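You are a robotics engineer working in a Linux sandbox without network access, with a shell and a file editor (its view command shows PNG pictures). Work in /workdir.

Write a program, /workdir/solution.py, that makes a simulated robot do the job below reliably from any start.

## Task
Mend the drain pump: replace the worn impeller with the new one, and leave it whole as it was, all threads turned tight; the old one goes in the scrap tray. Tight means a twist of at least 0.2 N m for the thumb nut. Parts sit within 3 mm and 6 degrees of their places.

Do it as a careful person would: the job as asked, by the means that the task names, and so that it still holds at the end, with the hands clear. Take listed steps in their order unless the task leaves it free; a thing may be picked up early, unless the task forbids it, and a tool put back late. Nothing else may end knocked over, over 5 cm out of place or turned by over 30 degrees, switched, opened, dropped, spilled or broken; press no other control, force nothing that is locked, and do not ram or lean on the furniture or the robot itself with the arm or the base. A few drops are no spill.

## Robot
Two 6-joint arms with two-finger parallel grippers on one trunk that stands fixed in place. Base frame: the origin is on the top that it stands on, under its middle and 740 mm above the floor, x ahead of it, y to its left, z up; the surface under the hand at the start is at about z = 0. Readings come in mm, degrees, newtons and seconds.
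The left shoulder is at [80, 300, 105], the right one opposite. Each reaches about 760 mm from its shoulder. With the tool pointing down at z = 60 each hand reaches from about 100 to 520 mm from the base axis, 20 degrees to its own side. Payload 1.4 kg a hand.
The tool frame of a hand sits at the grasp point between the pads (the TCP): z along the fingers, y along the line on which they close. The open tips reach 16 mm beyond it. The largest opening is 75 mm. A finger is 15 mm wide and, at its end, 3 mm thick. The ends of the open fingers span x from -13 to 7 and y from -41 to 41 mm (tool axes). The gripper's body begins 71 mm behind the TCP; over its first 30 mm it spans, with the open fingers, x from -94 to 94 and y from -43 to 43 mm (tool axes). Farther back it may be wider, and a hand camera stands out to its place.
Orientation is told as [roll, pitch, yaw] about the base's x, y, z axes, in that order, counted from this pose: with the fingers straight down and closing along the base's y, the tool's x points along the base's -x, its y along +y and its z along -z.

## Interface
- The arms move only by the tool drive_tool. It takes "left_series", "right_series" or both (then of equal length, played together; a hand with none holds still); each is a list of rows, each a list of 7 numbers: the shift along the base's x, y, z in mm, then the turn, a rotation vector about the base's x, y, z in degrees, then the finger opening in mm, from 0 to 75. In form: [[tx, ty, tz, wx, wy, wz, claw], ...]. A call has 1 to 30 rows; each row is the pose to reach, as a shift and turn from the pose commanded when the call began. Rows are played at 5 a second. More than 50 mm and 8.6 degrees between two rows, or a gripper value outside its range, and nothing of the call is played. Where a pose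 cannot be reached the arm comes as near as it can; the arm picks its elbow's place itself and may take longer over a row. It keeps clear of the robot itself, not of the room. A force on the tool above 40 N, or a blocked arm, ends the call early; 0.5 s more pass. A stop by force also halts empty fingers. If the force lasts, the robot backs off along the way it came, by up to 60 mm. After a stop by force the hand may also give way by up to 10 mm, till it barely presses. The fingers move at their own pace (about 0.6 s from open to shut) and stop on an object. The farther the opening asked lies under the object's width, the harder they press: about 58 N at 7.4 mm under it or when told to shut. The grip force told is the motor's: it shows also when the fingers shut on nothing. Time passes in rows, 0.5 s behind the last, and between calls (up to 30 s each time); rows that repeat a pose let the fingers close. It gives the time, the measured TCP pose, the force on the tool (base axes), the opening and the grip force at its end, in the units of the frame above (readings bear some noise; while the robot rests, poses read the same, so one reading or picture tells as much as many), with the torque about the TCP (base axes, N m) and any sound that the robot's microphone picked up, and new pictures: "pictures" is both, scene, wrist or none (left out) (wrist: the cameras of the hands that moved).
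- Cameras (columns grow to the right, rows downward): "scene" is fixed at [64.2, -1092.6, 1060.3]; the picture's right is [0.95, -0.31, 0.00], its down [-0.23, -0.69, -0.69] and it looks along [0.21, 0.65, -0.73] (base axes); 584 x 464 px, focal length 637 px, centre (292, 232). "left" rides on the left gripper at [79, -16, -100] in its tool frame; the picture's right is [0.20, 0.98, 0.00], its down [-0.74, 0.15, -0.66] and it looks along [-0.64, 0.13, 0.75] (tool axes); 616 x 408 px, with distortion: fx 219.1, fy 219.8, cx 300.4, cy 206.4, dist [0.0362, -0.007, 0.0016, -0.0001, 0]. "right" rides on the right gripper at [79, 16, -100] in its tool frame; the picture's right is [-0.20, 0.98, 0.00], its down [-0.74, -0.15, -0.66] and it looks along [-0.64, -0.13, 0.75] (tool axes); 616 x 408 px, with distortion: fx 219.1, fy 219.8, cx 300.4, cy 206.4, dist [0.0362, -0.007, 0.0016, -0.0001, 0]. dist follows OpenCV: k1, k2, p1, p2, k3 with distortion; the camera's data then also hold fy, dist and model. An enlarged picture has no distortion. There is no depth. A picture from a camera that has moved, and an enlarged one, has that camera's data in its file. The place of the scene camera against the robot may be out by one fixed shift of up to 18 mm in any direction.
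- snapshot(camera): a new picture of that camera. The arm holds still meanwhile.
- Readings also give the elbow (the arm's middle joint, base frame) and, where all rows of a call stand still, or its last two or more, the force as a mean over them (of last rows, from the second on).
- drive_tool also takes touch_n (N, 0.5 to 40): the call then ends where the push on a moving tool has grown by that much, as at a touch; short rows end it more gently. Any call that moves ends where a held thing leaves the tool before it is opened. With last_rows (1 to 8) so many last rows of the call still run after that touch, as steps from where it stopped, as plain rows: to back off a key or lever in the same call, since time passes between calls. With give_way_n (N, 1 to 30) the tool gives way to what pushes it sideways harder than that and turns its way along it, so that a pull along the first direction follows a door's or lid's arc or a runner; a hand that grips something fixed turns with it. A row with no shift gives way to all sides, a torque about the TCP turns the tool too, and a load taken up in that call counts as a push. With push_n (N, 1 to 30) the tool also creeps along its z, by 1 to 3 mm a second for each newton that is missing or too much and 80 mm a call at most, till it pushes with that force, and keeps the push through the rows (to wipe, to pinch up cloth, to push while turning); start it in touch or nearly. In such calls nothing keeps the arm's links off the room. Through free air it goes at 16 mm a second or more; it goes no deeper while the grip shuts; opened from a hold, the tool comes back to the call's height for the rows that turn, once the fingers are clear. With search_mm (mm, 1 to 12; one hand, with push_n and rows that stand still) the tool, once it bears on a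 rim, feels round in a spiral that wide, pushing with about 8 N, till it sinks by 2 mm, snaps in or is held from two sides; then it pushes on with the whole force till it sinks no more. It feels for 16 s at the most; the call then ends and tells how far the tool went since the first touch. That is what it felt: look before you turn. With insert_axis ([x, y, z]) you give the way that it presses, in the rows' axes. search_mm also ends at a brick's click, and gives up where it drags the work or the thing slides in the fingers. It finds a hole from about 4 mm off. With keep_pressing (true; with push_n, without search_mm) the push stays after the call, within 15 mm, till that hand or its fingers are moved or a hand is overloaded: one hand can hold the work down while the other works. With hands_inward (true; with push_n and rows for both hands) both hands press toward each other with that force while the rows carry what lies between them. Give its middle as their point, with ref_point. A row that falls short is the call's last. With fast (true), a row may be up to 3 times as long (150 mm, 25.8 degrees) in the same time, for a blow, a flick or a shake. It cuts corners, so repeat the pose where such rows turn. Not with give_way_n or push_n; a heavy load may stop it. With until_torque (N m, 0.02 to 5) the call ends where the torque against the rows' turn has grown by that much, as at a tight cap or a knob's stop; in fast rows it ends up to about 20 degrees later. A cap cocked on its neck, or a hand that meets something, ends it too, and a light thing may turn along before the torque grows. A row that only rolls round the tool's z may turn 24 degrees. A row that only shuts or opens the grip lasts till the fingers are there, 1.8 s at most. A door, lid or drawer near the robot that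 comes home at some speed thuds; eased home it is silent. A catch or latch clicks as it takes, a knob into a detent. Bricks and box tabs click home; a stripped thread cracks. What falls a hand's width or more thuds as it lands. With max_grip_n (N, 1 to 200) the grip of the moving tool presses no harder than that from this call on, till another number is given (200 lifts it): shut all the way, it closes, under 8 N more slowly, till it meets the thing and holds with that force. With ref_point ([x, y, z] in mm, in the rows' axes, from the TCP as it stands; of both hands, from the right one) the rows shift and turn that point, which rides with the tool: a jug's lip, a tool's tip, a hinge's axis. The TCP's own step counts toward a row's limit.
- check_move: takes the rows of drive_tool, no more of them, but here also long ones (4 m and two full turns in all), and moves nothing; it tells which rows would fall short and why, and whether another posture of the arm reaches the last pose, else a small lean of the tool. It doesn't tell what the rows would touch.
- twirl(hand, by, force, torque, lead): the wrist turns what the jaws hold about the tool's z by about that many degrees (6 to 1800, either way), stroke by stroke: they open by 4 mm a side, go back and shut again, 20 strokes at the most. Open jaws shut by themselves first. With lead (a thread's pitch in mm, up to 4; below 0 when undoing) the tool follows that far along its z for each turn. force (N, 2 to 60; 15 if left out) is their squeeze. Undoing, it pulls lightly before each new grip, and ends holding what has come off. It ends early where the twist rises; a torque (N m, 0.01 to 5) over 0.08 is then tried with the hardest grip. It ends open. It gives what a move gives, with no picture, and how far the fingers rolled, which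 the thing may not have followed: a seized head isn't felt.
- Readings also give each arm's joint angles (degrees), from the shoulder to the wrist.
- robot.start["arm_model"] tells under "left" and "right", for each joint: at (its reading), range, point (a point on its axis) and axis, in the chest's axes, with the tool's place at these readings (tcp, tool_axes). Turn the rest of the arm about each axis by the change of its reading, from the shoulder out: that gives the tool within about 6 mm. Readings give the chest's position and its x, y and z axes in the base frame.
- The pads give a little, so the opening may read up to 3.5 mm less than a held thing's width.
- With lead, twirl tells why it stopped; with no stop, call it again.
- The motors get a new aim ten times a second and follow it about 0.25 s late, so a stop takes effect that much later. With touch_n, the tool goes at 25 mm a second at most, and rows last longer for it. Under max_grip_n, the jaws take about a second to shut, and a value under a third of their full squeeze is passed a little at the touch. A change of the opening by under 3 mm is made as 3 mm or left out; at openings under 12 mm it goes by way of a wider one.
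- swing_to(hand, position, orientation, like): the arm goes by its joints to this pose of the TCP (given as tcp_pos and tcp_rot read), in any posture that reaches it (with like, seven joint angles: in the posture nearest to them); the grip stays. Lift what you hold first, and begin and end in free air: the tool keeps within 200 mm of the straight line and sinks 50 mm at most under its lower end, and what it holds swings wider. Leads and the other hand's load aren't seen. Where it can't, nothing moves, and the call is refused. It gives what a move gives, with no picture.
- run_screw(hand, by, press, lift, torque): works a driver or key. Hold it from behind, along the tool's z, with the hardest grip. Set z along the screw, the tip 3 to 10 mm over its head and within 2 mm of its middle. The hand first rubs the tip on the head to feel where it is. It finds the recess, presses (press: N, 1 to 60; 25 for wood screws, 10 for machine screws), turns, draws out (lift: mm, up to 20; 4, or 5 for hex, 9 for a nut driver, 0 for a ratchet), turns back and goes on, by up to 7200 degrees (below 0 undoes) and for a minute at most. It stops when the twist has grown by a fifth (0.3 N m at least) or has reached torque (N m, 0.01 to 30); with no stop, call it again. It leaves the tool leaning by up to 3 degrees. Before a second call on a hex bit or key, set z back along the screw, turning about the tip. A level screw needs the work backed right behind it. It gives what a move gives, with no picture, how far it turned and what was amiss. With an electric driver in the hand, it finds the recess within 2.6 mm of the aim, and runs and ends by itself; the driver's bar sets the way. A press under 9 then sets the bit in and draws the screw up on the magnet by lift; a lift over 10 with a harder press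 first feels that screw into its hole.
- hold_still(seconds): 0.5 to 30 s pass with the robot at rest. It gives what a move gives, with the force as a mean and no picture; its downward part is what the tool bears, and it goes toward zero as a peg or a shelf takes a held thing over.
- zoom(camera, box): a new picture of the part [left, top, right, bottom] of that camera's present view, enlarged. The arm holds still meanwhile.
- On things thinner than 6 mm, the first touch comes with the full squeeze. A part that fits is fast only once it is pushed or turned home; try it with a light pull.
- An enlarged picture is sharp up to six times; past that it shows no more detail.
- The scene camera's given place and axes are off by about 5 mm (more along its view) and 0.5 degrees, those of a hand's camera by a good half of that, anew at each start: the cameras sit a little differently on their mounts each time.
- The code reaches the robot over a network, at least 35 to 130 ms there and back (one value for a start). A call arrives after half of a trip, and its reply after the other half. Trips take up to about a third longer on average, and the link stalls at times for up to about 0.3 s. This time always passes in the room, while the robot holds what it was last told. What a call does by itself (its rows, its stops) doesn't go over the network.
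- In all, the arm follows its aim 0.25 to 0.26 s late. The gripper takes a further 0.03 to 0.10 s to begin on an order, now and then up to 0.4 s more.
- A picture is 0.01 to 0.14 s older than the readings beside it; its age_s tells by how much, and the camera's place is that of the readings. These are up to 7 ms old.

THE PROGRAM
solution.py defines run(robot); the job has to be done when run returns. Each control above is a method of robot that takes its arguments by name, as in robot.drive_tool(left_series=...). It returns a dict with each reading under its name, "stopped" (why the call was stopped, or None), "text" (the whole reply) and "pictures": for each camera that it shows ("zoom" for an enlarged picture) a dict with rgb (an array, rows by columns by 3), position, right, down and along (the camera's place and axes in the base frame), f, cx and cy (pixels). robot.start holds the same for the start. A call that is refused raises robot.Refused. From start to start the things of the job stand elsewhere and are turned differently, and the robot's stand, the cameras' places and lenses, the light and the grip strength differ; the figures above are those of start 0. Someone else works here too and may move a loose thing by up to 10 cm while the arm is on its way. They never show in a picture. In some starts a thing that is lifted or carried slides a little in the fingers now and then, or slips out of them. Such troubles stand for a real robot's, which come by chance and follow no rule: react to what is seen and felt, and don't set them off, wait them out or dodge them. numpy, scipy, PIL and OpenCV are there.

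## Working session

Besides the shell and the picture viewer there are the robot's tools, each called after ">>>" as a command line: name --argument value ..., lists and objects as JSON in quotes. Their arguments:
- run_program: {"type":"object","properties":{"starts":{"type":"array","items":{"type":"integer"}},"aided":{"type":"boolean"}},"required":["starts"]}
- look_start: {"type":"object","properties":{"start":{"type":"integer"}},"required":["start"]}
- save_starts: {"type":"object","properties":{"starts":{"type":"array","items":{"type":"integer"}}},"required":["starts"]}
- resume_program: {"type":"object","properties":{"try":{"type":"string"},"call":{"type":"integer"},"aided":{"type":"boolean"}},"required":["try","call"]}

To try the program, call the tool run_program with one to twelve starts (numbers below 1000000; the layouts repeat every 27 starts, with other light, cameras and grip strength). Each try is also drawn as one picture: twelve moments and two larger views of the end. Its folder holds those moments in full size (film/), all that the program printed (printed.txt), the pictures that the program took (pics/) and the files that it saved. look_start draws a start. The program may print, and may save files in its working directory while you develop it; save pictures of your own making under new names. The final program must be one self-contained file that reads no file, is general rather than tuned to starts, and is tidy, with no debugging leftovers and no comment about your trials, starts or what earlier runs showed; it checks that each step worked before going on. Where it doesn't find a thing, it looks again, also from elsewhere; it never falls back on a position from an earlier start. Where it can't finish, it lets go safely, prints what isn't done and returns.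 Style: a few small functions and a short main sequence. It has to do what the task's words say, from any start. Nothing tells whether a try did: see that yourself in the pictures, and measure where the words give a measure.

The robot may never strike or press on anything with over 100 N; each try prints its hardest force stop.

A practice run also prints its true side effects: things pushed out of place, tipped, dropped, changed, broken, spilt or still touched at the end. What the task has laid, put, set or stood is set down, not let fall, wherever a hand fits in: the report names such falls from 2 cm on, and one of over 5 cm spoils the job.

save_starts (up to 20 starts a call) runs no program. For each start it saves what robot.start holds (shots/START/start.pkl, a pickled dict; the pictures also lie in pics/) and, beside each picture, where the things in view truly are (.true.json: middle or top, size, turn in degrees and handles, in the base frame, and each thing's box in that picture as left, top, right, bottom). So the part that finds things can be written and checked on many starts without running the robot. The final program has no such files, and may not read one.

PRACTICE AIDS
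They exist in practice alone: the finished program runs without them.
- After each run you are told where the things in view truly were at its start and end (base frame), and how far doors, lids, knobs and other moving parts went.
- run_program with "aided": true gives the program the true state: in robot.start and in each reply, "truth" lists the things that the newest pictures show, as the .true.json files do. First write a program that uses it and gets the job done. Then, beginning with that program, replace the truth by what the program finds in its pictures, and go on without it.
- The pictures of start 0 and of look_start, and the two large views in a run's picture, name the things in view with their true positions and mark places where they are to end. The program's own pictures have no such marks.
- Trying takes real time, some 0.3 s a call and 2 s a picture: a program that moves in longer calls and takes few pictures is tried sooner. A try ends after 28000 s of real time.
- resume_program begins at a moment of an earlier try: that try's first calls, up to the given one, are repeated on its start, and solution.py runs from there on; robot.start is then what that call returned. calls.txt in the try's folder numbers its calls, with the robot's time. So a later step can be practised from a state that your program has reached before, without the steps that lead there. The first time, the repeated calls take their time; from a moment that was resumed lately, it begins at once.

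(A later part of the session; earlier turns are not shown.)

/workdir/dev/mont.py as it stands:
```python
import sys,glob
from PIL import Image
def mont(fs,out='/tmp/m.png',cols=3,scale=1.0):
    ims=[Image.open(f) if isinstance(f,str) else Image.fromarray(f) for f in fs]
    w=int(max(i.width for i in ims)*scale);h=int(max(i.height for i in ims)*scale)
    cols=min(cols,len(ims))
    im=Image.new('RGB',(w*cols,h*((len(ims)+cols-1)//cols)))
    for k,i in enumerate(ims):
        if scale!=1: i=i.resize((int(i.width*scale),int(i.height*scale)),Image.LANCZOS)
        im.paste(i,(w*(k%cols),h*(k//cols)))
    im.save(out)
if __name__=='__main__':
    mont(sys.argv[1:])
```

```bash
cd /workdir; for s in 4 10 19 5; do echo "== $s"; grep -E '^(STEP|TROUBLE|  !!| strokes|  lift)' runs/025_start$s/log.txt | cut -c1-250 | sed 's/lag.*gap//' ; done
```

```text
== 4
STEP park thumb nut call 40 58
 strokes [42, 10, 119]
TROUBLE a thumb nut does not come undone
STEP park thumb nut call 107 455
 strokes [43, 10, -17]
TROUBLE a thumb nut does not come undone
STEP park thumb nut call 154 757
 strokes [48, 10, 110]
  lift 7.3
STEP park thumb nut call 198 892
 strokes [36, 10, 80]
TROUBLE a thumb nut does not come undone
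STEP park thumb nut call 256 1209
 strokes [34, 10, 82]
TROUBLE a thumb nut does not come undone
STEP park thumb nut call 313 1516
 strokes [34, 10, 82]
TROUBLE a thumb nut does not come undone
  !! 368 836.3 r 4 [ 209.7 -126.6  145.1]  48.3 0.1  right hand out of reach, approached as far as the arm can: row 3 (row 3: joint 4 at its end (1 is at the shoulder); short by 4.0 mm and 0.
== 10
STEP park thumb nut call 24 33
 strokes [41, 10, 53]
  lift 6.9
STEP park thumb nut call 83 312
 strokes [29, 10, 23]
TROUBLE the hand does not come to rest where it should
STEP park thumb nut call 144 585
 strokes [29, 10, 22]
TROUBLE the hand does not come to rest where it should
STEP park thumb nut call 167 616
 strokes [27, 10, 31]
TROUBLE the hand does not come to rest where it should
STEP park thumb nut call 190 685
 strokes [27, 10, 31]
TROUBLE the hand does not come to rest where it should
STEP park thumb nut call 213 749
 strokes [27, 10, 31]
TROUBLE the hand does not come to rest where it should
STEP park thumb nut call 236 811
 strokes [27, 10, 31]
TROUBLE the hand does not come to rest where it should
== 19
STEP park thumb nut call 22 31
 strokes [46, 15, 119]
  lift 11.9
STEP park thumb nut call 116 545
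 strokes [32, 10, 139]
  lift 7.5
  !! 171 349.3 r 5 [ 283.8 -148.9  142.9]  20.1 0.1  stopped in row 5 (right hand): the held thing left the tool; the commanded pose is now the measured one
TROUBLE the right arm stopped: stopped in row 5 (right hand): the held thing left the tool; the commanded pose is now the measured one
STEP park thumb nut call 175 845
TROUBLE the thumb nut is not where it was
STEP park thumb nut call 191 874
  lift 3.2
STEP park thumb nut call 216 906
 strokes [55, 10, 73]
TROUBLE the thumb nut is not where it should be
STEP park thumb nut call 240 948
TROUBLE the thumb nut is not where it was
STEP park thumb nut call 247 959
  lift 5.7
STEP park cover call 270 1003
TROUBLE the pump is not where it was
STEP park cover call 281 1030
  lift 1.3
TROUBLE the cover does not come off
STEP park cover call 296 1057
  lift 1.8
TROUBLE the cover does not come off
STEP park cover call 309 1084
  lift 0.8
TROUBLE the cover does not come off
STEP park cover call 322 1112
  lift 1.4
TROUBLE the cover does not come off
STEP park cover call 337 1142
  lift 0.7
TROUBLE the cover does not come off
== 5
STEP park thumb nut call 36 55
 strokes [59, 20, 152]
  lift 16.3
STEP park thumb nut call 137 488
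 strokes [44, 15, 173]
  lift 11.0
STEP park thumb nut call 218 832
 strokes [38, 10, 167]
TROUBLE a thumb nut does not come undone
STEP park thumb nut call 279 1134
 strokes [38, 10, 167]
TROUBLE a thumb nut does not come undone
STEP park thumb nut call 340 1424
 strokes [36, 10, 177]
  !! 364 748.2 r 22 [ 429.3 -357.   116.1]  20.9 0.2 True stopped in row 9 (right hand): the held thing left the tool; the commanded pose is now the measured one
TROUBLE the right arm stopped: stopped in row 9 (right hand): the held thing left the tool; the commanded pose is now the measured one
STEP park thumb nut call 366 1516
 strokes [36, 10, 177]
  !! 378 773.5 r 22 [ 428.  -356.2  113.1]  21.5 0.1 True stopped in row 9 (right hand): the held thing left the tool; the commanded pose is now the measured one
TROUBLE the right arm stopped: stopped in row 9 (right hand): the held thing left the tool; the commanded pose is now the measured one
STEP park thumb nut call 380 1550
 strokes [36, 10, 174]
  !! 392 799.4 r 22 [ 423.6 -354.5  112.3]  21.2 0.1 True stopped in row 9 (right hand): the held thing left the tool; the commanded pose is now the measured one
TROUBLE the right arm stopped: stopped in row 9 (right hand): the held thing left the tool; the commanded pose is now the measured one
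STEP park thumb nut call 394 1590
 strokes [37, 10, 163]
  !! 404 821.6 r 20 [ 427.5 -371.4  115. ]  20.9 0.0 True stopped in row 7 (right hand): the held thing left the tool; the commanded pose is now the measured one
TROUBLE the right arm stopped: stopped in row 7 (right hand): the held thing left the tool; the commanded pose is now the measured one
```

```bash
cd /workdir && grep -v '^    \.' runs/025_start4/log.txt | awk '/^STEP/{n++} n==1' | cut -c1-150 | head -90
```

```text
STEP park thumb nut call 40 58
 strokes [42, 10, 119]
 travel right level 160 [179.1 -27.6 145.8] [66.2  3.5 93.4 72.3 83.6 29.2]
   see 26 pump 0.84 [217.6 -76.4   1. ] [-0.1  1.9 47.4] (215, -66, 51, -72, 0)
   see 26 thumb nut 0.95 [178.3 -36.1  90.7] [  1.9   0.1 137.4] (173, -28, 99, -72, 0)
  miss [ -0.   -8.  -30.4] 4.53 [0. 0. 0. 0. 0. 0.]
   see 27 pump 0.79 [216.4 -74.9   1.1] [-0.   2.2 47.6] (215, -66, 51, -72, 0)
   see 27 thumb nut 0.9 [177.4 -34.5  90.7] [  2.    0.1 137.6] (173, -28, 99, -72, 0)
  miss [-0.3  1.6  1.2] 0.27 [-0.7 -1.8  0.1 -0.5  0.3 -0.6]
   see 28 pump 0.79 [216.3 -75.    0.9] [-0.   2.2 47.5] (215, -66, 51, -72, 0)
   see 28 thumb nut 0.96 [177.5 -34.6  90.3] [  1.9   0.2 137.5] (173, -28, 99, -72, 0)
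  miss [-0.3  0.1 -0.2] 0.14 [ 0.  -1.4 -0.7  0.3 -0.2  0.7]
   see 29 pump 0.79 [216.8 -74.8   1.2] [-0.3  2.1 47.6] (215, -66, 51, -72, 0)
   see 29 thumb nut 1.0 [178.  -34.1  90.2] [  1.9   0.5 137.6] (173, -28, 99, -72, 0)
  stroke -0.73 [ 0.6 -0.1  2.9] 0.06 74
   see 30 pump 0.78 [218.6 -75.7   1.3] [-0.4  2.1 47.2] (215, -66, 51, -72, 0)
   see 30 thumb nut 0.91 [179.8 -34.7  90.3] [  1.9   0.7 137.2] (173, -28, 99, 58, 0)
  stroke -0.53 [ 3.7 -1.3  1.8] 0.08 92
   see 31 pump 0.79 [218.2 -75.5   1.3] [-0.4  2.2 47.1] (215, -66, 51, -72, 0)
   see 31 thumb nut 0.94 [179.9 -34.4  90.4] [  2.    0.8 137.1] (173, -28, 100, -177, 0)
  stroke -0.41 [ 0.4 -0.2  0.7] 0.07 109
   see 32 pump 0.77 [218.  -75.4   1.3] [-0.5  2.2 47. ] (215, -66, 51, -72, 0)
   see 32 thumb nut 0.86 [179.7 -34.2  90.6] [  2.    0.8 137. ] (173, -28, 100, -49, 0)
  stroke -0.18 [0.1 0.3 0.5] 0.05 126
   see 33 pump 0.76 [218.2 -75.5   1.5] [-0.5  2.2 47. ] (215, -66, 51, -72, 0)
   see 33 thumb nut 0.91 [180.  -34.2  91. ] [  2.    0.8 137.1] (173, -28, 100, 80, 0)
  stroke 0.1 [ 1.4 -0.1  1.5] 0.02 142
   see 34 pump 0.75 [217.6 -75.4   1.2] [-0.4  2.2 47.1] (215, -66, 51, -72, 0)
   see 34 thumb nut 0.84 [179.5 -34.1  91. ] [  2.    0.7 137.1] (173, -28, 101, -151, 0)
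  stroke 0.28 [-0.6 -0.1 -0. ] 0.1 156
   see 35 pump 0.78 [217.9 -75.4   1.1] [-0.2  2.2 47.2] (215, -66, 51, -72, 0)
   see 35 thumb nut 0.9 [179.7 -34.4  91.5] [  1.9   0.5 137.3] (173, -28, 101, -23, 0)
  stroke 0.66 [-0.7 -1.   0.5] 0.12 170
   see 36 pump 0.78 [217.5 -75.6   1.3] [-0.1  2.3 47.2] (215, -66, 51, -72, 0)
   see 36 thumb nut 0.92 [179.7 -34.6  92.2] [  2.    0.4 137.3] (173, -28, 101, 107, 0)
  stroke 1.05 [-0.3 -0.9  0.8] 0.05 183
   see 37 pump 0.78 [217.7 -75.4   1.2] [-0.3  2.1 47.2] (215, -66, 51, -72, 0)
   see 37 thumb nut 0.94 [179.6 -34.4  92.2] [  1.8   0.7 137.3] (173, -28, 102, -123, 0)
  stroke 1.33 [-0.3  1.   0.2] 0.04 198
   see 38 pump 0.78 [217.7 -75.3   1.3] [-0.3  2.1 47.3] (215, -66, 51, -72, 0)
   see 38 thumb nut 0.86 [179.4 -34.3  92.6] [  1.6   0.8 137.4] (173, -28, 102, 3, 0)
  stroke 1.74 [ 0.2 -0.1 -0.4] -0.03 208
   see 39 pump 0.77 [217.5 -75.6   1.4] [-0.3  2.2 47.3] (215, -66, 51, -72, 0)
   see 39 thumb nut 0.92 [179.2 -34.5  93.2] [  1.7   0.8 137.5] (173, -28, 103, 131, 0)
  stroke 2.17 [ 0.  -0.4 -0. ] 0.06 222
   see 40 pump 0.78 [217.8 -75.8   1.2] [-0.2  2.2 47.2] (215, -66, 51, -72, 0)
   see 40 thumb nut 0.88 [179.8 -34.8  93.4] [  1.6   0.7 137.4] (173, -28, 103, -99, 0)
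  stroke 2.41 [ 0.7 -0.3 -1.3] 0.03 233
   see 41 pump 0.79 [217.6 -75.3   1.3] [-0.   2.2 47.2] (215, -66, 51, -72, 0)
   see 41 thumb nut 0.92 [179.9 -34.3  93.8] [  1.5   0.7 137.4] (173, -28, 103, 30, 0)
  stroke 2.68 [-1.2  1.1 -0.4] 0.07 247
   see 42 pump 0.79 [217.6 -75.6   1.2] [-0.1  2.2 47.2] (214, -66, 51, -72, 0)
   see 42 thumb nut 0.92 [179.7 -34.6  94.1] [  1.4   0.8 137.5] (173, -28, 104, 157, 0)
  stroke 3.1 [ 0.2 -0.5 -0.7] 0.04 261
   see 43 pump 0.78 [217.4 -75.5   1.1] [-0.1  2.2 47.3] (214, -66, 51, -72, 0)
   see 43 thumb nut 0.88 [179.6 -34.4  94.3] [  1.4   0.9 137.5] (173, -28, 104, -74, 0)
  stroke 3.4 [-0.1  0.8  0.5] 0.06 275
   see 44 pump 0.77 [217.5 -75.5   1.3] [-0.1  2.2 47.3] (214, -66, 51, -72, 0)
   see 44 thumb nut 0.94 [179.7 -34.5  95. ] [  1.3   1.  137.6] (173, -28, 104, 57, 0)
  stroke 3.87 [ 0.4 -0.3  0.7] 0.07 288
   see 45 pump 0.79 [217.4 -75.5   1.4] [-0.1  2.2 47.4] (214, -66, 51, -72, 0)
   see 45 thumb nut 0.96 [179.6 -34.4  95.2] [  1.3   1.1 137.7] (173, -28, 105, -175, 0)
  stroke 4.02 [-0.2 -0.1 -0.1] 0.08 298
   see 46 pump 0.76 [217.6 -75.5   1.2] [ 0.1  2.1 47.5] (214, -66, 51, -72, 0)
   see 46 thumb nut 0.96 [180.2 -35.   95.4] [  1.2   0.9 137.8] (173, -29, 105, -47, 0)
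  stroke 4.25 [ 1.  -0.7 -0.3] 0.06 305
   see 47 pump 0.82 [217.4 -75.4   1.1] [-0.1  2.3 47.3] (214, -66, 51, -72, 0)
   see 47 thumb nut 1.0 [180.2 -34.2  95.3] [  1.4   1.1 137.6] (173, -28, 105, 81, 0)
  stroke 4.4 [-0.5  1.1  0.1] 0.03 312
   see 48 pump 0.8 [217.6 -75.7   1.1] [-0.2  2.2 47.3] (214, -66, 51, -72, 0)
   see 48 thumb nut 0.9 [180.  -34.2  95.1] [  1.3   1.2 137.6] (173, -28, 105, -150, 0)
  stroke 4.3 [-0.1  0.2 -0.9] 0.08 326
   see 49 pump 0.77 [217.6 -75.4   1. ] [ 0.1  2.1 47.6] (214, -66, 51, -72, 0)
   see 49 thumb nut 0.92 [180.3 -34.7  95.3] [  1.2   1.  137.9] (173, -28, 105, -22, 0)
  stroke 4.31 [-0.4 -0.8 -0.7] 0.08 339
   see 50 pump 0.81 [217.7 -75.6   1. ] [-0.1  2.1 47.4] (214, -66, 51, -72, 0)
   see 50 thumb nut 0.94 [180.2 -34.5  95.3] [  1.2   1.2 137.7] (173, -28, 105, 107, 0)
  stroke 4.48 [-0.3 -0.7 -0.6] 0.08 353
   see 51 pump 0.78 [217.7 -75.8   1.3] [-0.1  2.1 47.4] (214, -66, 51, -72, 0)
   see 51 thumb nut 0.85 [180.1 -34.7  95.5] [  1.2   1.3 137.7] (173, -28, 105, -123, 0)
  stroke 4.42 [0.5 0.2 0.3] 0.07 367
   see 52 pump 0.79 [217.5 -75.5   1.1] [-0.2  2.2 47.4] (214, -66, 51, -72, 0)
   see 52 thumb nut 0.94 [180.  -34.3  95.3] [  1.2   1.4 137.8] (173, -28, 105, 6, 0)
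  stroke 4.53 [-0.3 -0.  -0.7] 0.11 384
   see 53 pump 0.73 [217.6 -75.4   1.1] [-0.1  2.1 47.5] (214, -66, 51, -72, 0)
   see 53 thumb nut 0.94 [179.8 -34.7  95.2] [  1.2   1.3 137.9] (173, -29, 105, 135, 0)
  stroke 4.31 [-0.1 -0.8  0. ] 0.07 398
   see 54 pump 0.78 [217.4 -76.    1. ] [-0.2  2.2 47.3] (214, -66, 51, -72, 0)
   see 54 thumb nut 0.92 [179.9 -34.8  95.3] [  1.3   1.5 137.7] (173, -28, 105, -95, 0)
  stroke 4.54 [-0.6  0.3  0.4] 0.1 409
```

```bash
cd /workdir && grep -v '^    \.' runs/025_start10/log.txt | awk '/^STEP/{n++} n==3' | cut -c1-150 | grep -v 'see.*nut' | head -30; echo; grep '^    \.' runs/025_start10/log.txt | awk '$2>146 && $2<160' | cut -c1-170; echo == 19;  grep -v '^    \.' runs/025_start19/log.txt | awk '/^STEP/{n++} n>=2 && n<=7' | grep -v 'see.*pump\|miss' | tail -n +42 | cut -c1-160 | head -60
```

```text
STEP park thumb nut call 144 585
 strokes [29, 10, 22]
 travel left level 160 [271.3  83.2 157.1] [-47.7   6.2  87.6  84.6  79.9  88. ]
   see 59 pump 0.87 [304.5 122.5   2. ] [-1.6 -0.4 22.3] (300, 134, 51, 24, 0)
  miss [ -1.6  -4.  -31.1] 7.71 [  2.5  25.  -25.   25.    3.5 -25. ]
   see 60 pump 0.93 [304.1 123.6   1.4] [-1.5 -0.4 22.4] (300, 134, 51, 24, 0)
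  miss [-0.1 -2.3  1.1] 7.44 [-25.   10.9 -11.6   0.2  25.  -25. ]
   see 61 pump 0.95 [304.4 122.4   1.9] [-1.7 -0.4 22.3] (300, 134, 51, 24, 0)
  miss [3.4 5.9 0.1] 6.23 [-25.    6.5  -6.1  -7.5  25.  -25. ]
   see 62 pump 0.95 [304.8 122.2   2. ] [-1.8 -0.4 22.3] (300, 134, 51, 24, 0)
  miss [2.3 7.9 0.9] 6.38 [-25.    5.2  -5.6  -7.3  25.  -25. ]
   see 63 pump 0.95 [304.4 122.5   2.1] [-1.7 -0.4 22.2] (300, 134, 51, 24, 0)
  miss [ 1.5  7.2 -0.2] 6.68 [-25.    4.7  -4.7  -9.3  25.  -25. ]
   see 64 pump 0.95 [304.6 122.1   2.2] [-1.8 -0.5 22.2] (300, 134, 51, 24, 0)
  miss [2.4 7.  1.7] 6.59 [-25.    4.9  -7.2  -7.6  25.  -25. ]
   see 65 pump 0.95 [304.8 122.5   2. ] [-1.7 -0.4 22.3] (300, 134, 51, 24, 0)
  miss [ 1.7  7.7 -2. ] 6.44 [-25.    4.8  -4.3 -10.   25.  -25. ]
   see 66 pump 0.95 [304.7 122.3   2.1] [-1.8 -0.5 22.3] (300, 134, 51, 24, 0)
  miss [2.2 7.9 0.1] 6.42 [-25.    3.4  -2.7 -11.1  25.  -25. ]
   see 67 pump 0.95 [304.6 122.6   2.4] [-1.7 -0.4 22.2] (300, 134, 51, 24, 0)
  miss [1.8 7.4 1.4] 6.45 [-25.    3.4  -4.5  -9.8  25.  -25. ]
   see 68 pump 0.95 [304.1 122.3   2.1] [-1.7 -0.5 22.2] (300, 134, 51, 24, 0)
  miss [1.2 6.8 0. ] 6.33 [-25.    3.7  -4.9  -9.6  25.  -25. ]
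TROUBLE the hand does not come to rest where it should

    . 147 289.6 l 7 [271.5  85.8 133. ] lag [-1.9 -0.7  4.5] F [-3.7  1.4 -1.8] T [-8  4  3] gap 37.8 0.0  
    . 149 291.8 l 7 [267.9  76.7 134.5] lag [-2.6 -1.3  4.6] F [-0.7 -0.7  1.2] T [1 6 3] gap 37.8 0.1  
    . 151 294.2 l 7 [269.2  74.7 133.9] lag [-2.1 -1.9  3.9] F [-0.9 -0.7  1.2] T [6 5 2] gap 37.8 0.1  
    . 153 296.4 l 7 [269.6  75.7 135. ] lag [-1.8 -1.   4.4] F [-1.  -0.5  0. ] T [-6  3  4] gap 37.8 0.1  
    . 155 298.7 l 7 [268.8  75.6 133.3] lag [-2.5 -1.1  2.8] F [ 2.5 -2.8  2.3] T [-1 10 -4] gap 37.8 0.0  
    . 157 300.9 l 7 [269.7  75.1 136.7] lag [-1.9 -1.   5. ] F [-0.2 -0.2  2.4] T [2 2 2] gap 37.8 0.1  
    . 159 303.1 l 7 [269.2  74.8 134.7] lag [-2.5 -1.7  4.5] F [ 1.2 -1.3  2.5] T [3 8 3] gap 37.8 0.0  
== 19
  stroke 6.59 [0.1 1.3 0.7] 0.01 809
 plan thumb nut 0.73
 travel right level 160 [ 282.2 -148.7  155.1] [32.8  2.  92.9 77.7 92.9 -2.8]
   see 68 thumb nut 0.91 [ 283.2 -145.8   96. ] [  -0.5   -3.  -173.2] (285, -148, 105, 18, 0)
   see 69 thumb nut 0.88 [ 284.6 -146.4   95.9] [  -0.4   -3.  -173.3] (285, -148, 105, 18, 0)
   see 70 thumb nut 0.94 [ 284.2 -146.5   96.1] [  -0.3   -3.1 -173.3] (285, -148, 105, 18, 0)
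   see 71 thumb nut 0.96 [ 285.2 -146.6   96.1] [  -0.4   -2.9 -173.2] (285, -148, 105, 18, 0)
  lift 7.5
  !! 171 349.3 r 5 [ 283.8 -148.9  142.9] lag [ 0.3 -3.7 -1.4] F [-0.5 -0.2  0.7] T [ 1 -2 -1] gap 20.1 0.1  stopped in row 5 (right hand): the held thing left 
TROUBLE the right arm stopped: stopped in row 5 (right hand): the held thing left the tool; the commanded pose is now the measured one
   candidate [ 450. -190.    0.] 0.44
   see 72 thumb nut 0.88 [ 448.5 -187.9   -1. ] [ 0.1 -0.   0.1] (372, -191, 99, -146, 0)
STEP park thumb nut call 175 845
 plan thumb nut 73.34
 travel right level 150 [ 448.5 -188.    57.1] [ 18.   33.   74.4  78.3  73.  108.7]
   see 73 thumb nut 0.0 [ 448.5 -187.9   -1. ] [ 0.1 -0.   0.1] (372, -191, 99, -146, 0)
TROUBLE the thumb nut is not where it was
 travel right level 140 [ 263.8 -249.2  200. ] [ 14.  -15.1  97.6  82.6  90.   -0. ]
   candidate [ 450. -160.    0.] 0.35
   see 73 thumb nut 0.0 [ 450. -160.    0.] [0. 0. 0.] (372, -191, 99, -146, 0)
 travel right level 90 [ 257.3 -228.2  200. ] [ 20.  -15.1  97.6  82.6  90.   -0. ]
   candidate [ 455. -160.    0.] 0.46
   see 73 thumb nut 0.0 [ 455. -160.    0.] [0. 0. 0.] (372, -191, 99, -146, 0)
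   candidate [200. -55.   0.] 0.32
   see 74 thumb nut 0.14 [193.  -53.    0.6] [ 0. -0.  0.] (201, -40, 9, 102, 0)
 travel right level 90 [ 195.  -139.1  200. ] [ 50.  -15.1  97.6  82.6  90.    0. ]
   candidate [ 475. -180.    0.] 0.45
   see 74 thumb nut 0.0 [ 475. -180.    0.] [0. 0. 0.] (372, -191, 99, -146, 0)
   candidate [185. -50.   0.] 0.37
   see 75 thumb nut 0.93 [190.6 -40.6   3.5] [0.2 0.1 0.2] (201, -40, 9, 102, 0)
STEP park thumb nut call 191 874
 plan thumb nut 0.73
 travel right level 90 [190.7 -40.6  61.5] [ 63.    4.7 111.4  53.8  89.7   2.8]
   see 76 thumb nut 0.96 [199.2 -38.2   2.5] [ 0.5  0.5 -0. ] (201, -40, 9, 102, 0)
   see 77 thumb nut 1.0 [199.4 -37.9   2.6] [0.9 1.1 0. ] (201, -40, 9, 102, 0)
   see 78 thumb nut 1.0 [199.6 -37.2   1.9] [ 0.9  1.5 -0.1] (201, -40, 9, 102, 0)
   see 79 thumb nut 0.94 [200.5 -37.5   1.8] [ 1.   1.2 -0.1] (201, -40, 9, 102, 0)
  lift 3.2
 travel right level 90 [254.8   6.5  62.6] [56.8 20.6 91.4 59.3 85.4 26.3]
   see 80 thumb nut 0.83 [253.2   9.3  54.6] [  0.4  -0.2 -28.9] (251, 10, 63, 74, 3)
  covered 0 57 57
   see 81 thumb nut 0.95 [252.6   5.2   2.5] [ -0.2   1.6 -30. ] (255, 4, 9, 73, 0)
STEP park thumb nut call 216 906
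 strokes [55, 10, 73]
 travel right level 160 [ 375.2 -184.9  143.6] [17.3 16.2 78.9 86.2 81.6 87.2]
   see 82 thumb nut 0.76 [ 366.6 -191.3   88.6] [ -0.8   2.8 -54.1] (372, -191, 99, -146, 0)
   see 83 thumb nut 0.85 [ 367.  -189.3   88.2] [ -0.7   3.  -54. ] (372, -191, 99, -146, 0)
   see 84 thumb nut 0.93 [ 367.2 -189.7   87.8] [ -0.7   3.1 -53.9] (372, -191, 99, -146, 0)
   see 85 thumb nut 0.97 [ 367.8 -191.3   87.6] [ -0.6   3.2 -53.8] (372, -191, 99, -146, 0)
  stroke -1.24 [-0.4 -2.5  3. ] 0.04 918
   see 86 thumb nut 0.06 [ 375.  -193.    87.7] [ -1.    2.9 -54. ] (366, -198, 99, -42, 0)
   see 86 thumb nut 0.1 [ 371.5 -194.5   88.4] [ -0.2   3.2 -54.1] (366, -198, 99, -42, 0)
TROUBLE the thumb nut is not where it should be
   candidate [ 230. -170.    0.] 0.5
   see 87 thumb nut 0.23 [ 230.4 -179.4    2. ] [ 0.  -0.1 -0.5] (292, -135, 105, 6, 0)
   candidate [ 385. -255.    0.] 0.35
   see 88 thumb nut 0.22 [ 376.  -261.2    4.9] [-0.   0.   0.1] (366, -198, 99, -42, 0)
 travel right level 160 [ 263.8 -249.2  200. ] [ 14.  -15.1  97.6  82.6  90.   -0. ]
   candidate [240. -10.   0.] 0.44
   see 89 thumb nut 0.22 [238.6  -3.3  10.3] [ 0.  -0.2  0.4] (255, 4, 9, 73, 0)
```

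```bash
cd /workdir && grep -v '^    \.' runs/025_start5/log.txt | awk '/^STEP/{n++} n>=1 && n<=5' | grep  'stroke \|STEP' | awk '{if($1=="STEP")print ""; else printf "%s ", $2}'; echo; grep -v '^    \.' runs/025_start5/log.txt | awk '/^STEP/{n++} n==5' | cut -c1-170 | tail -22; for s in 10 19; do grep -v '^    \.' runs/025_start$s/log.txt | grep  'stroke \|STEP' | awk '{if($1=="STEP")print ""; else printf "%s ", $2}' | grep .; done
```

```text
-0.95 -0.78 -0.62 -0.33 -0.15 0.16 0.47 0.79 1.06 1.3 1.59 1.98 2.16 2.45 2.77 3.04 3.4 3.78 4.07 4.25 4.56 4.83 5.07 5.24 5.22 5.3 5.34 5.44 5.51 5.44 5.46 5.52 
-0.05 0.29 0.78 1.11 1.53 1.72 1.93 2.25 2.51 2.72 3.18 3.47 3.82 4.18 4.43 4.74 5.09 5.4 5.79 6.06 6.24 6.44 6.52 
-1.19 -1.2 -1.14 -1.01 -0.72 -0.32 -0.13 0.18 0.56 1.0 1.29 1.53 1.96 2.29 2.53 2.86 3.31 3.34 3.5 3.53 3.54 3.63 3.67 3.75 3.81 3.69 3.76 
3.46 3.72 3.67 3.63 3.51 3.56 3.65 3.75 3.88 3.88 3.89 3.9 3.85 3.91 3.91 3.83 3.92 3.88 4.03 4.07 4.01 4.11 4.04 4.14 4.06 4.1 4.07 
3.69 3.97 3.98 3.96 3.96 4.03 3.93 3.98 3.97 
   see 157 thumb nut 1.0 [ 410.3 -367.1   93.4] [   0.4    0.2 -138.4] (410, -360, 105, -144, 0)
  stroke 3.98 [ 1.9 -1.4  1.9] 0.05 1458
   see 158 pump 0.9 [ 451.9 -326.1    0.3] [   0.     0.5 -107.9] (451, -322, 51, -107, 0)
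   see 158 thumb nut 1.0 [ 410.2 -367.    93.7] [   0.3    0.2 -138.5] (410, -360, 105, 14, 0)
  stroke 3.96 [ 0.3 -1.   1.6] 0.05 1468
   see 159 pump 0.93 [ 452.  -326.     0.1] [  -0.     0.4 -107.8] (450, -322, 51, -107, 0)
   see 159 thumb nut 1.0 [ 410.3 -366.9   93.7] [   0.3    0.1 -138.4] (410, -361, 105, 174, 0)
  stroke 3.96 [ 0.8 -0.1 -0.4] 0.08 1477
   see 160 pump 0.93 [ 451.4 -326.6    0.1] [  -0.1    0.4 -107.9] (450, -322, 51, -107, 0)
   see 160 thumb nut 1.0 [ 409.7 -367.4   93.8] [   0.3    0.1 -138.6] (410, -361, 105, -28, 0)
  stroke 4.03 [ 0.8 -2.   0.3] 0.04 1485
   see 161 pump 0.94 [ 451.7 -326.7    0.1] [  -0.1    0.3 -107.9] (450, -322, 51, -107, 0)
   see 161 thumb nut 0.98 [ 410.3 -367.5   93.8] [   0.3   -0.  -138.5] (410, -361, 105, 122, 0)
  stroke 3.93 [ 0.7  0.5 -0.6] 0.08 1493
   see 162 pump 0.95 [ 451.5 -326.7   -0.1] [  -0.1    0.4 -107.9] (450, -322, 51, -107, 0)
   see 162 thumb nut 1.0 [ 410.2 -367.5   93.5] [   0.2    0.  -138.4] (410, -361, 105, -83, 0)
  stroke 3.98 [-1.2  0.4 -1.3] 0.09 1501
   see 163 pump 0.94 [ 451.6 -326.6    0.1] [  -0.     0.4 -107.9] (450, -322, 51, -107, 0)
   see 163 thumb nut 1.0 [ 410.1 -367.5   93.8] [   0.2    0.  -138.5] (410, -361, 105, 64, 0)
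  stroke 3.97 [0.4 0.3 0.2] 0.1 1509
  !! 364 748.2 r 22 [ 429.3 -357.   116.1] lag [17.8 10.   2. ] F [ 0.2 -0.1 -0.8] T [ 2 -3  4] gap 20.9 0.2 True stopped in row 9 (right hand): the held thing left the t
TROUBLE the right arm stopped: stopped in row 9 (right hand): the held thing left the tool; the commanded pose is now the measured one
-0.1 0.35 0.93 1.29 1.86 2.38 2.96 3.49 4.03 4.64 5.17 5.55 5.94 6.3 
-0.1 0.4 0.74 1.37 1.71 2.29 2.71 3.3 3.77 4.32 4.75 5.33 5.74 6.11 6.15 6.18 
-0.83 -0.78 -0.6 -0.3 -0.08 0.27 0.53 0.8 1.21 1.46 1.85 2.15 2.44 2.82 3.06 3.45 3.75 4.08 4.36 4.61 4.72 4.9 5.04 5.21 5.34 5.44 5.48 5.39 5.41 5.51 
-0.47 0.08 0.43 0.97 1.55 1.9 2.28 2.69 3.14 3.5 3.95 4.49 4.81 5.22 5.79 6.2 6.32 6.59 
-1.24 
```

```bash
cd /workdir && awk '/^STEP/{n++} n==2' runs/025_start10/log.txt | grep -v 'see\|stroke ' | cut -c1-170 | sed -n '1,14p;26,42p'; echo; awk '/^STEP/{n++} n==5' runs/025_start19/log.txt | grep -v 'see.*nut' | cut -c1-170 | head -24; python3 -c "
import sys,glob; sys.path.insert(0,'dev')
from mont import mont
mont(['runs/025_start5/fit158.jpg','runs/025_start4/fit050.jpg','runs/025_start19/fit085.jpg','runs/025_start19/fit086.jpg','runs/025_start19/fit072.jpg','runs/025_start19/fit080.jpg'],cols=3,out='/tmp/m6.png')"
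```

```text
STEP park thumb nut call 83 312
 strokes [29, 10, 23]
 travel left level 160 [266.6  90.2 149.7] [-48.    4.5  91.2  83.   80.7  87.4]
    . 84 156.7 l 15 [269.6  93.4 161.4] lag [0.6 0.7 3.1] F [ 1.1 -3.7  2.6] T [7 2 8] gap 37.8 0.1  
  miss [  0.1  -8.4 -31.6] 1.5 [-1.6  0.1 -3.6  0.7 -0.6 -0.2]
    . 86 159.0 l 7 [269.5  84.4 130.6] lag [-2.4 -1.1  4.6] F [-0.1 -0.9  2.3] T [5 8 1] gap 37.8 0.2  
  miss [ 0.5  1.2 -1.3] 0.36 [-1.5 -1.  -0.9 -1.5  1.   0.3]
    . 88 160.4 l 3 [270.1  84.6 114.1] lag [-1.8 -0.9  4.4] F [-0.6 -0.3  2.5] T [5 4 3] gap 37.8 0.0  
    . 89 161.6 l 3 [271.5  85.1 111.7] lag [-0.3 -1.3  1.8] F [ 1.7 -1.6  2.5] T [ 4  7 -5] gap 37.8 0.1 True 
    . 91 167.6 l 24 [268.8  88.7 111.4] lag [-0.4  2.4 -0.3] F [ 0.   0.6 -0.5] T [ 4  1 -9] gap 38.1 0.0 True 
    . 93 173.7 l 24 [267.2  86.7 113. ] lag [-0.6  3.3 -0.6] F [-1.4  2.4 -1.5] T [ 2 -2 -4] gap 38.1 0.1 True 
    . 95 179.7 l 24 [267.1  85.  114.3] lag [-0.4  3.  -0.6] F [-1.7  3.3 -2. ] T [ 2  0 -2] gap 38.1 0.1 True 
    . 97 185.8 l 24 [267.4  84.7 115.9] lag [-0.4  3.   0.1] F [-1.1  2.6 -2. ] T [ 2 -5 -2] gap 37.9 0.1 True 
    . 99 191.6 l 24 [267.4  80.8 116.2] lag [-0.3 -0.1 -0.1] F [ 1.4 -1.6  0.2] T [ 9 -6  4] gap 38.1 0.2 True 
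 plan thumb nut 3.45
 travel left level 160 [267.1  79.5 157. ] [-47.6   4.4  90.   73.1  90.2   5. ]
    . 122 258.0 l 17 [264.3  82.3 165.1] lag [-0.3 -0.1 -0.2] F [ 2.4 -1.6  2.6] T [ 3  5 -7] gap 41.8 0.1  
  miss [  3.3   3.5 -29.2] 8.51 [-1.5 -1.  -0.9 -1.5  1.   0.3]
    . 124 260.3 l 7 [267.9  84.7 136.2] lag [-2.4 -1.3  4.1] F [-0.4 -0.8  1.6] T [5 6 2] gap 41.8 0.0  
  miss [-0.1  1.9 -0.8] 8.81 [ -0.7  25.  -25.   25.    7.3 -25. ]
    . 126 262.6 l 7 [268.4  85.8 133.3] lag [-2.2 -1.4  3.7] F [-0.1 -0.2  0.4] T [-1  6  3] gap 41.8 0.2  
  miss [-0.4  0.5  2. ] 4.84 [  0.5  25.  -25.   25.    7.7 -25. ]
    . 128 264.8 l 7 [268.6  86.5 133.7] lag [-2.6 -1.5  4.5] F [ 0.  -0.3  0.8] T [-4  8  3] gap 41.8 0.0  
  miss [-0.8 -0.1  1.3] 4.92 [  2.5  25.  -25.   25.    5.3 -25. ]
    . 130 267.0 l 7 [269.6  87.6 134. ] lag [-1.7 -0.7  5.1] F [-0.1  0.1  1.3] T [-5  9  4] gap 41.8 0.0  
  miss [-1.6 -1.3  1.1] 4.7 [  1.1  25.  -25.   25.    5.6 -25. ]
    . 132 269.3 l 7 [268.4  87.3 131.8] lag [-2.6 -0.4  2.9] F [-0.4 -0.9  0.4] T [-5  4  5] gap 41.8 0.1  
  miss [-0.6 -1.1  3.7] 4.65 [  1.9  25.  -25.   25.    4.1 -25. ]
    . 134 271.5 l 7 [268.6  86.7 134.8] lag [-2.2 -1.   5.4] F [-0.5 -0.5  2.1] T [-1  4  3] gap 41.8 0.0  
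  miss [-0.7 -0.5  0.5] 4.77 [  1.6  25.  -25.   25.    4.7 -25. ]
    . 136 273.7 l 7 [269.2  86.6 133.3] lag [-1.8 -1.   4.2] F [-1.5  0.2  0.3] T [ 0  3 -1] gap 41.8 0.0  

STEP park thumb nut call 216 906
 strokes [55, 10, 73]
 travel right level 160 [ 375.2 -184.9  143.6] [17.3 16.2 78.9 86.2 81.6 87.2]
    . 217 405.0 r 25 [ 373.5 -179.1  154.3] lag [-0.6  2.7  2.1] F [-2.5 -1.7 -1.5] T [ 5 -1  6] gap 37.6 0.0  
   see 82 pump 0.83 [ 330.3 -143.2    1.6] [  0.7   2.8 -24.1] (341, -145, 51, -146, 0)
  miss [ -7.5  -9.5 -29.1] 2.04 [-2.  -3.2 -0.2 -1.5  0.8  0.8]
    . 219 407.4 r 7 [ 366.1 -189.   125.3] lag [-0.2 -2.4  3.7] F [-2.4 -1.2 -0.7] T [-3 -2  9] gap 37.6 0.0  
   see 83 pump 0.81 [ 330.4 -140.6    1.8] [  0.9   2.9 -23.9] (341, -145, 51, -146, 0)
  miss [ 0.5  2.3 -0.5] 0.35 [-0.8 -0.2 -3.8  1.8 -0.7  1.4]
    . 221 409.8 r 7 [ 366.6 -187.8  125.7] lag [-0.1 -3.4  4.6] F [ 0.9 -1.1  2. ] T [-6  8  3] gap 37.6 0.1  
   see 84 pump 0.8 [ 330.5 -140.6    1.8] [  0.9   2.9 -23.9] (341, -145, 51, -146, 0)
  miss [ 0.2  0.7 -1.2] 0.35 [-0.7  1.6 -4.5  2.   1.5  1.2]
    . 223 411.4 r 3 [ 366.7 -186.8  109.6] lag [-0.  -2.4  4.7] F [ 0.1 -0.8  1.7] T [-6  6  7] gap 37.6 0.1  
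    . 224 412.6 r 3 [ 367.8 -186.2  106.2] lag [ 0.9 -1.4  1.5] F [-0.4 -1.8  0.1] T [-6  4 -4] gap 37.6 0.2 True 
   see 85 pump 0.86 [ 331.1 -141.6    1.8] [  0.9   2.8 -23.8] (341, -145, 51, -146, 0)
  stroke -1.24 [-0.4 -2.5  3. ] 0.04 918
    . 226 417.6 r 18 [ 365.9 -186.7  109.2] lag [-1.3  1.6  2.3] F [2.  0.7 1.6] T [ 1  2 -5] gap 38.0 0.1 True 
   see 86 pump 0.64 [ 337.9 -143.8    1.4] [  0.4   2.8 -24. ] (347, -145, 51, -160, 0)
TROUBLE the thumb nut is not where it should be
    . 228 419.0 r 1 [ 365.9 -186.8  109.2] lag [-1.3  1.5  2.3] F [-2.   0.6  0. ] T [-2  4 -1] gap 47.9 0.1  
    . 229 420.3 r 3 [ 367.  -186.6  149.9] lag [-0.   1.8 -2. ] F [-2.1 -0.1 -3. ] T [ 3 -8 -2] gap 47.9 0.0  
   candidate [ 230. -170.    0.] 0.5
   candidate [ 385. -255.    0.] 0.35
 travel right level 160 [ 263.8 -249.2  200. ] [ 14.  -15.1  97.6  82.6  90.   -0. ]
```

View /tmp/m6.png

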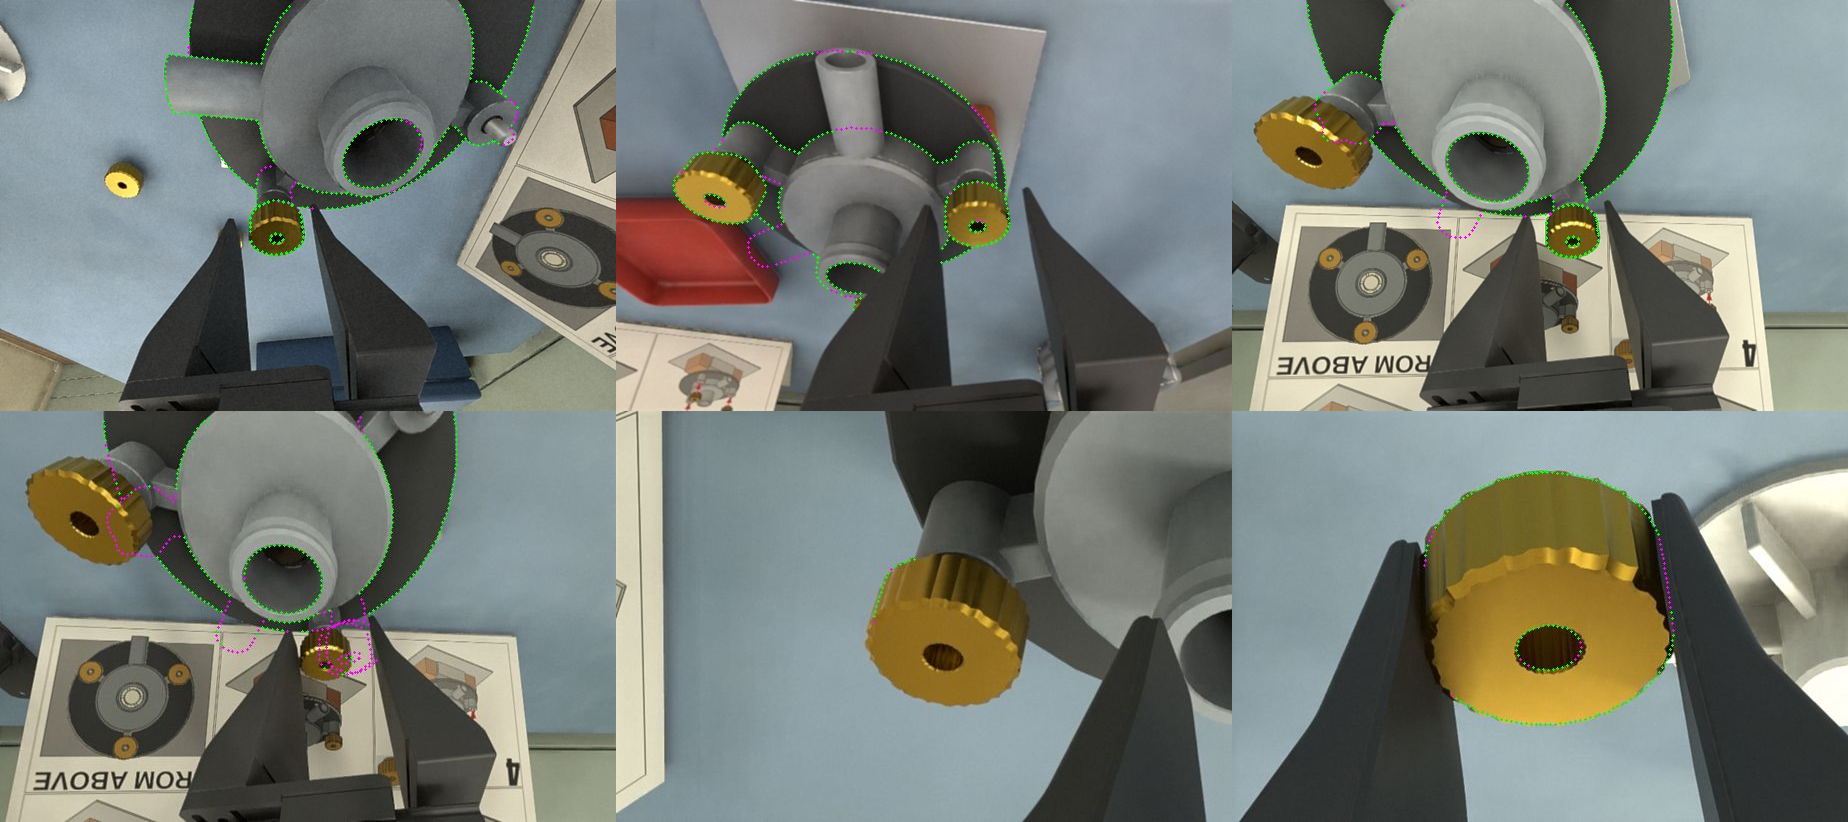

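```bash
cd /workdir && ls src dev runs | head -100 && wc -l src/*
```

```text
dev:
base.py
build.sh
data.py
devtools.py
e1.py
e10.py
e11.py
e12.py
e13.py
e14.py
e15.py
e16.py
e17.py
e2.py
e3.py
e4.py
e5.py
e6.py
e7.py
e8.py
e9.py
hand.py
lib.py
mk.sh
mod.py
mont.py
t1.py
t2.py
vis.py

runs:
002_start1
004_start3
005_start0
006_start0
007_start1
007_start12
007_start14
007_start16
007_start18
007_start22
007_start25
007_start26
007_start4
007_start5
007_start7
007_start9
008_start1
009_start1
010_start1
011_start1
012_start1009
012_start118
012_start28
012_start58
013_start58
014_start58
015_start58
016_start58
017_start58
018_start58
019_start58
020_start1009
020_start58
021_start58
022_start58
023_start1
023_start10
023_start13
023_start14
023_start19
023_start21
023_start23
023_start25
023_start5
023_start9
024_start10
024_start13
024_start19
024_start5
025_start10
025_start19
025_start4
025_start5

src:
10_geometry.py
20_shapes.py
30_vision.py
35_search.py
40_hand.py
50_cell.py
60_carry.py
70_nuts.py
80_main.py
  141 src/10_geometry.py
  113 src/20_shapes.py
  148 src/30_vision.py
   86 src/35_search.py
  131 src/40_hand.py
  150 src/50_cell.py
  158 src/60_carry.py
  117 src/70_nuts.py
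   68 src/80_main.py
 1112 total
```

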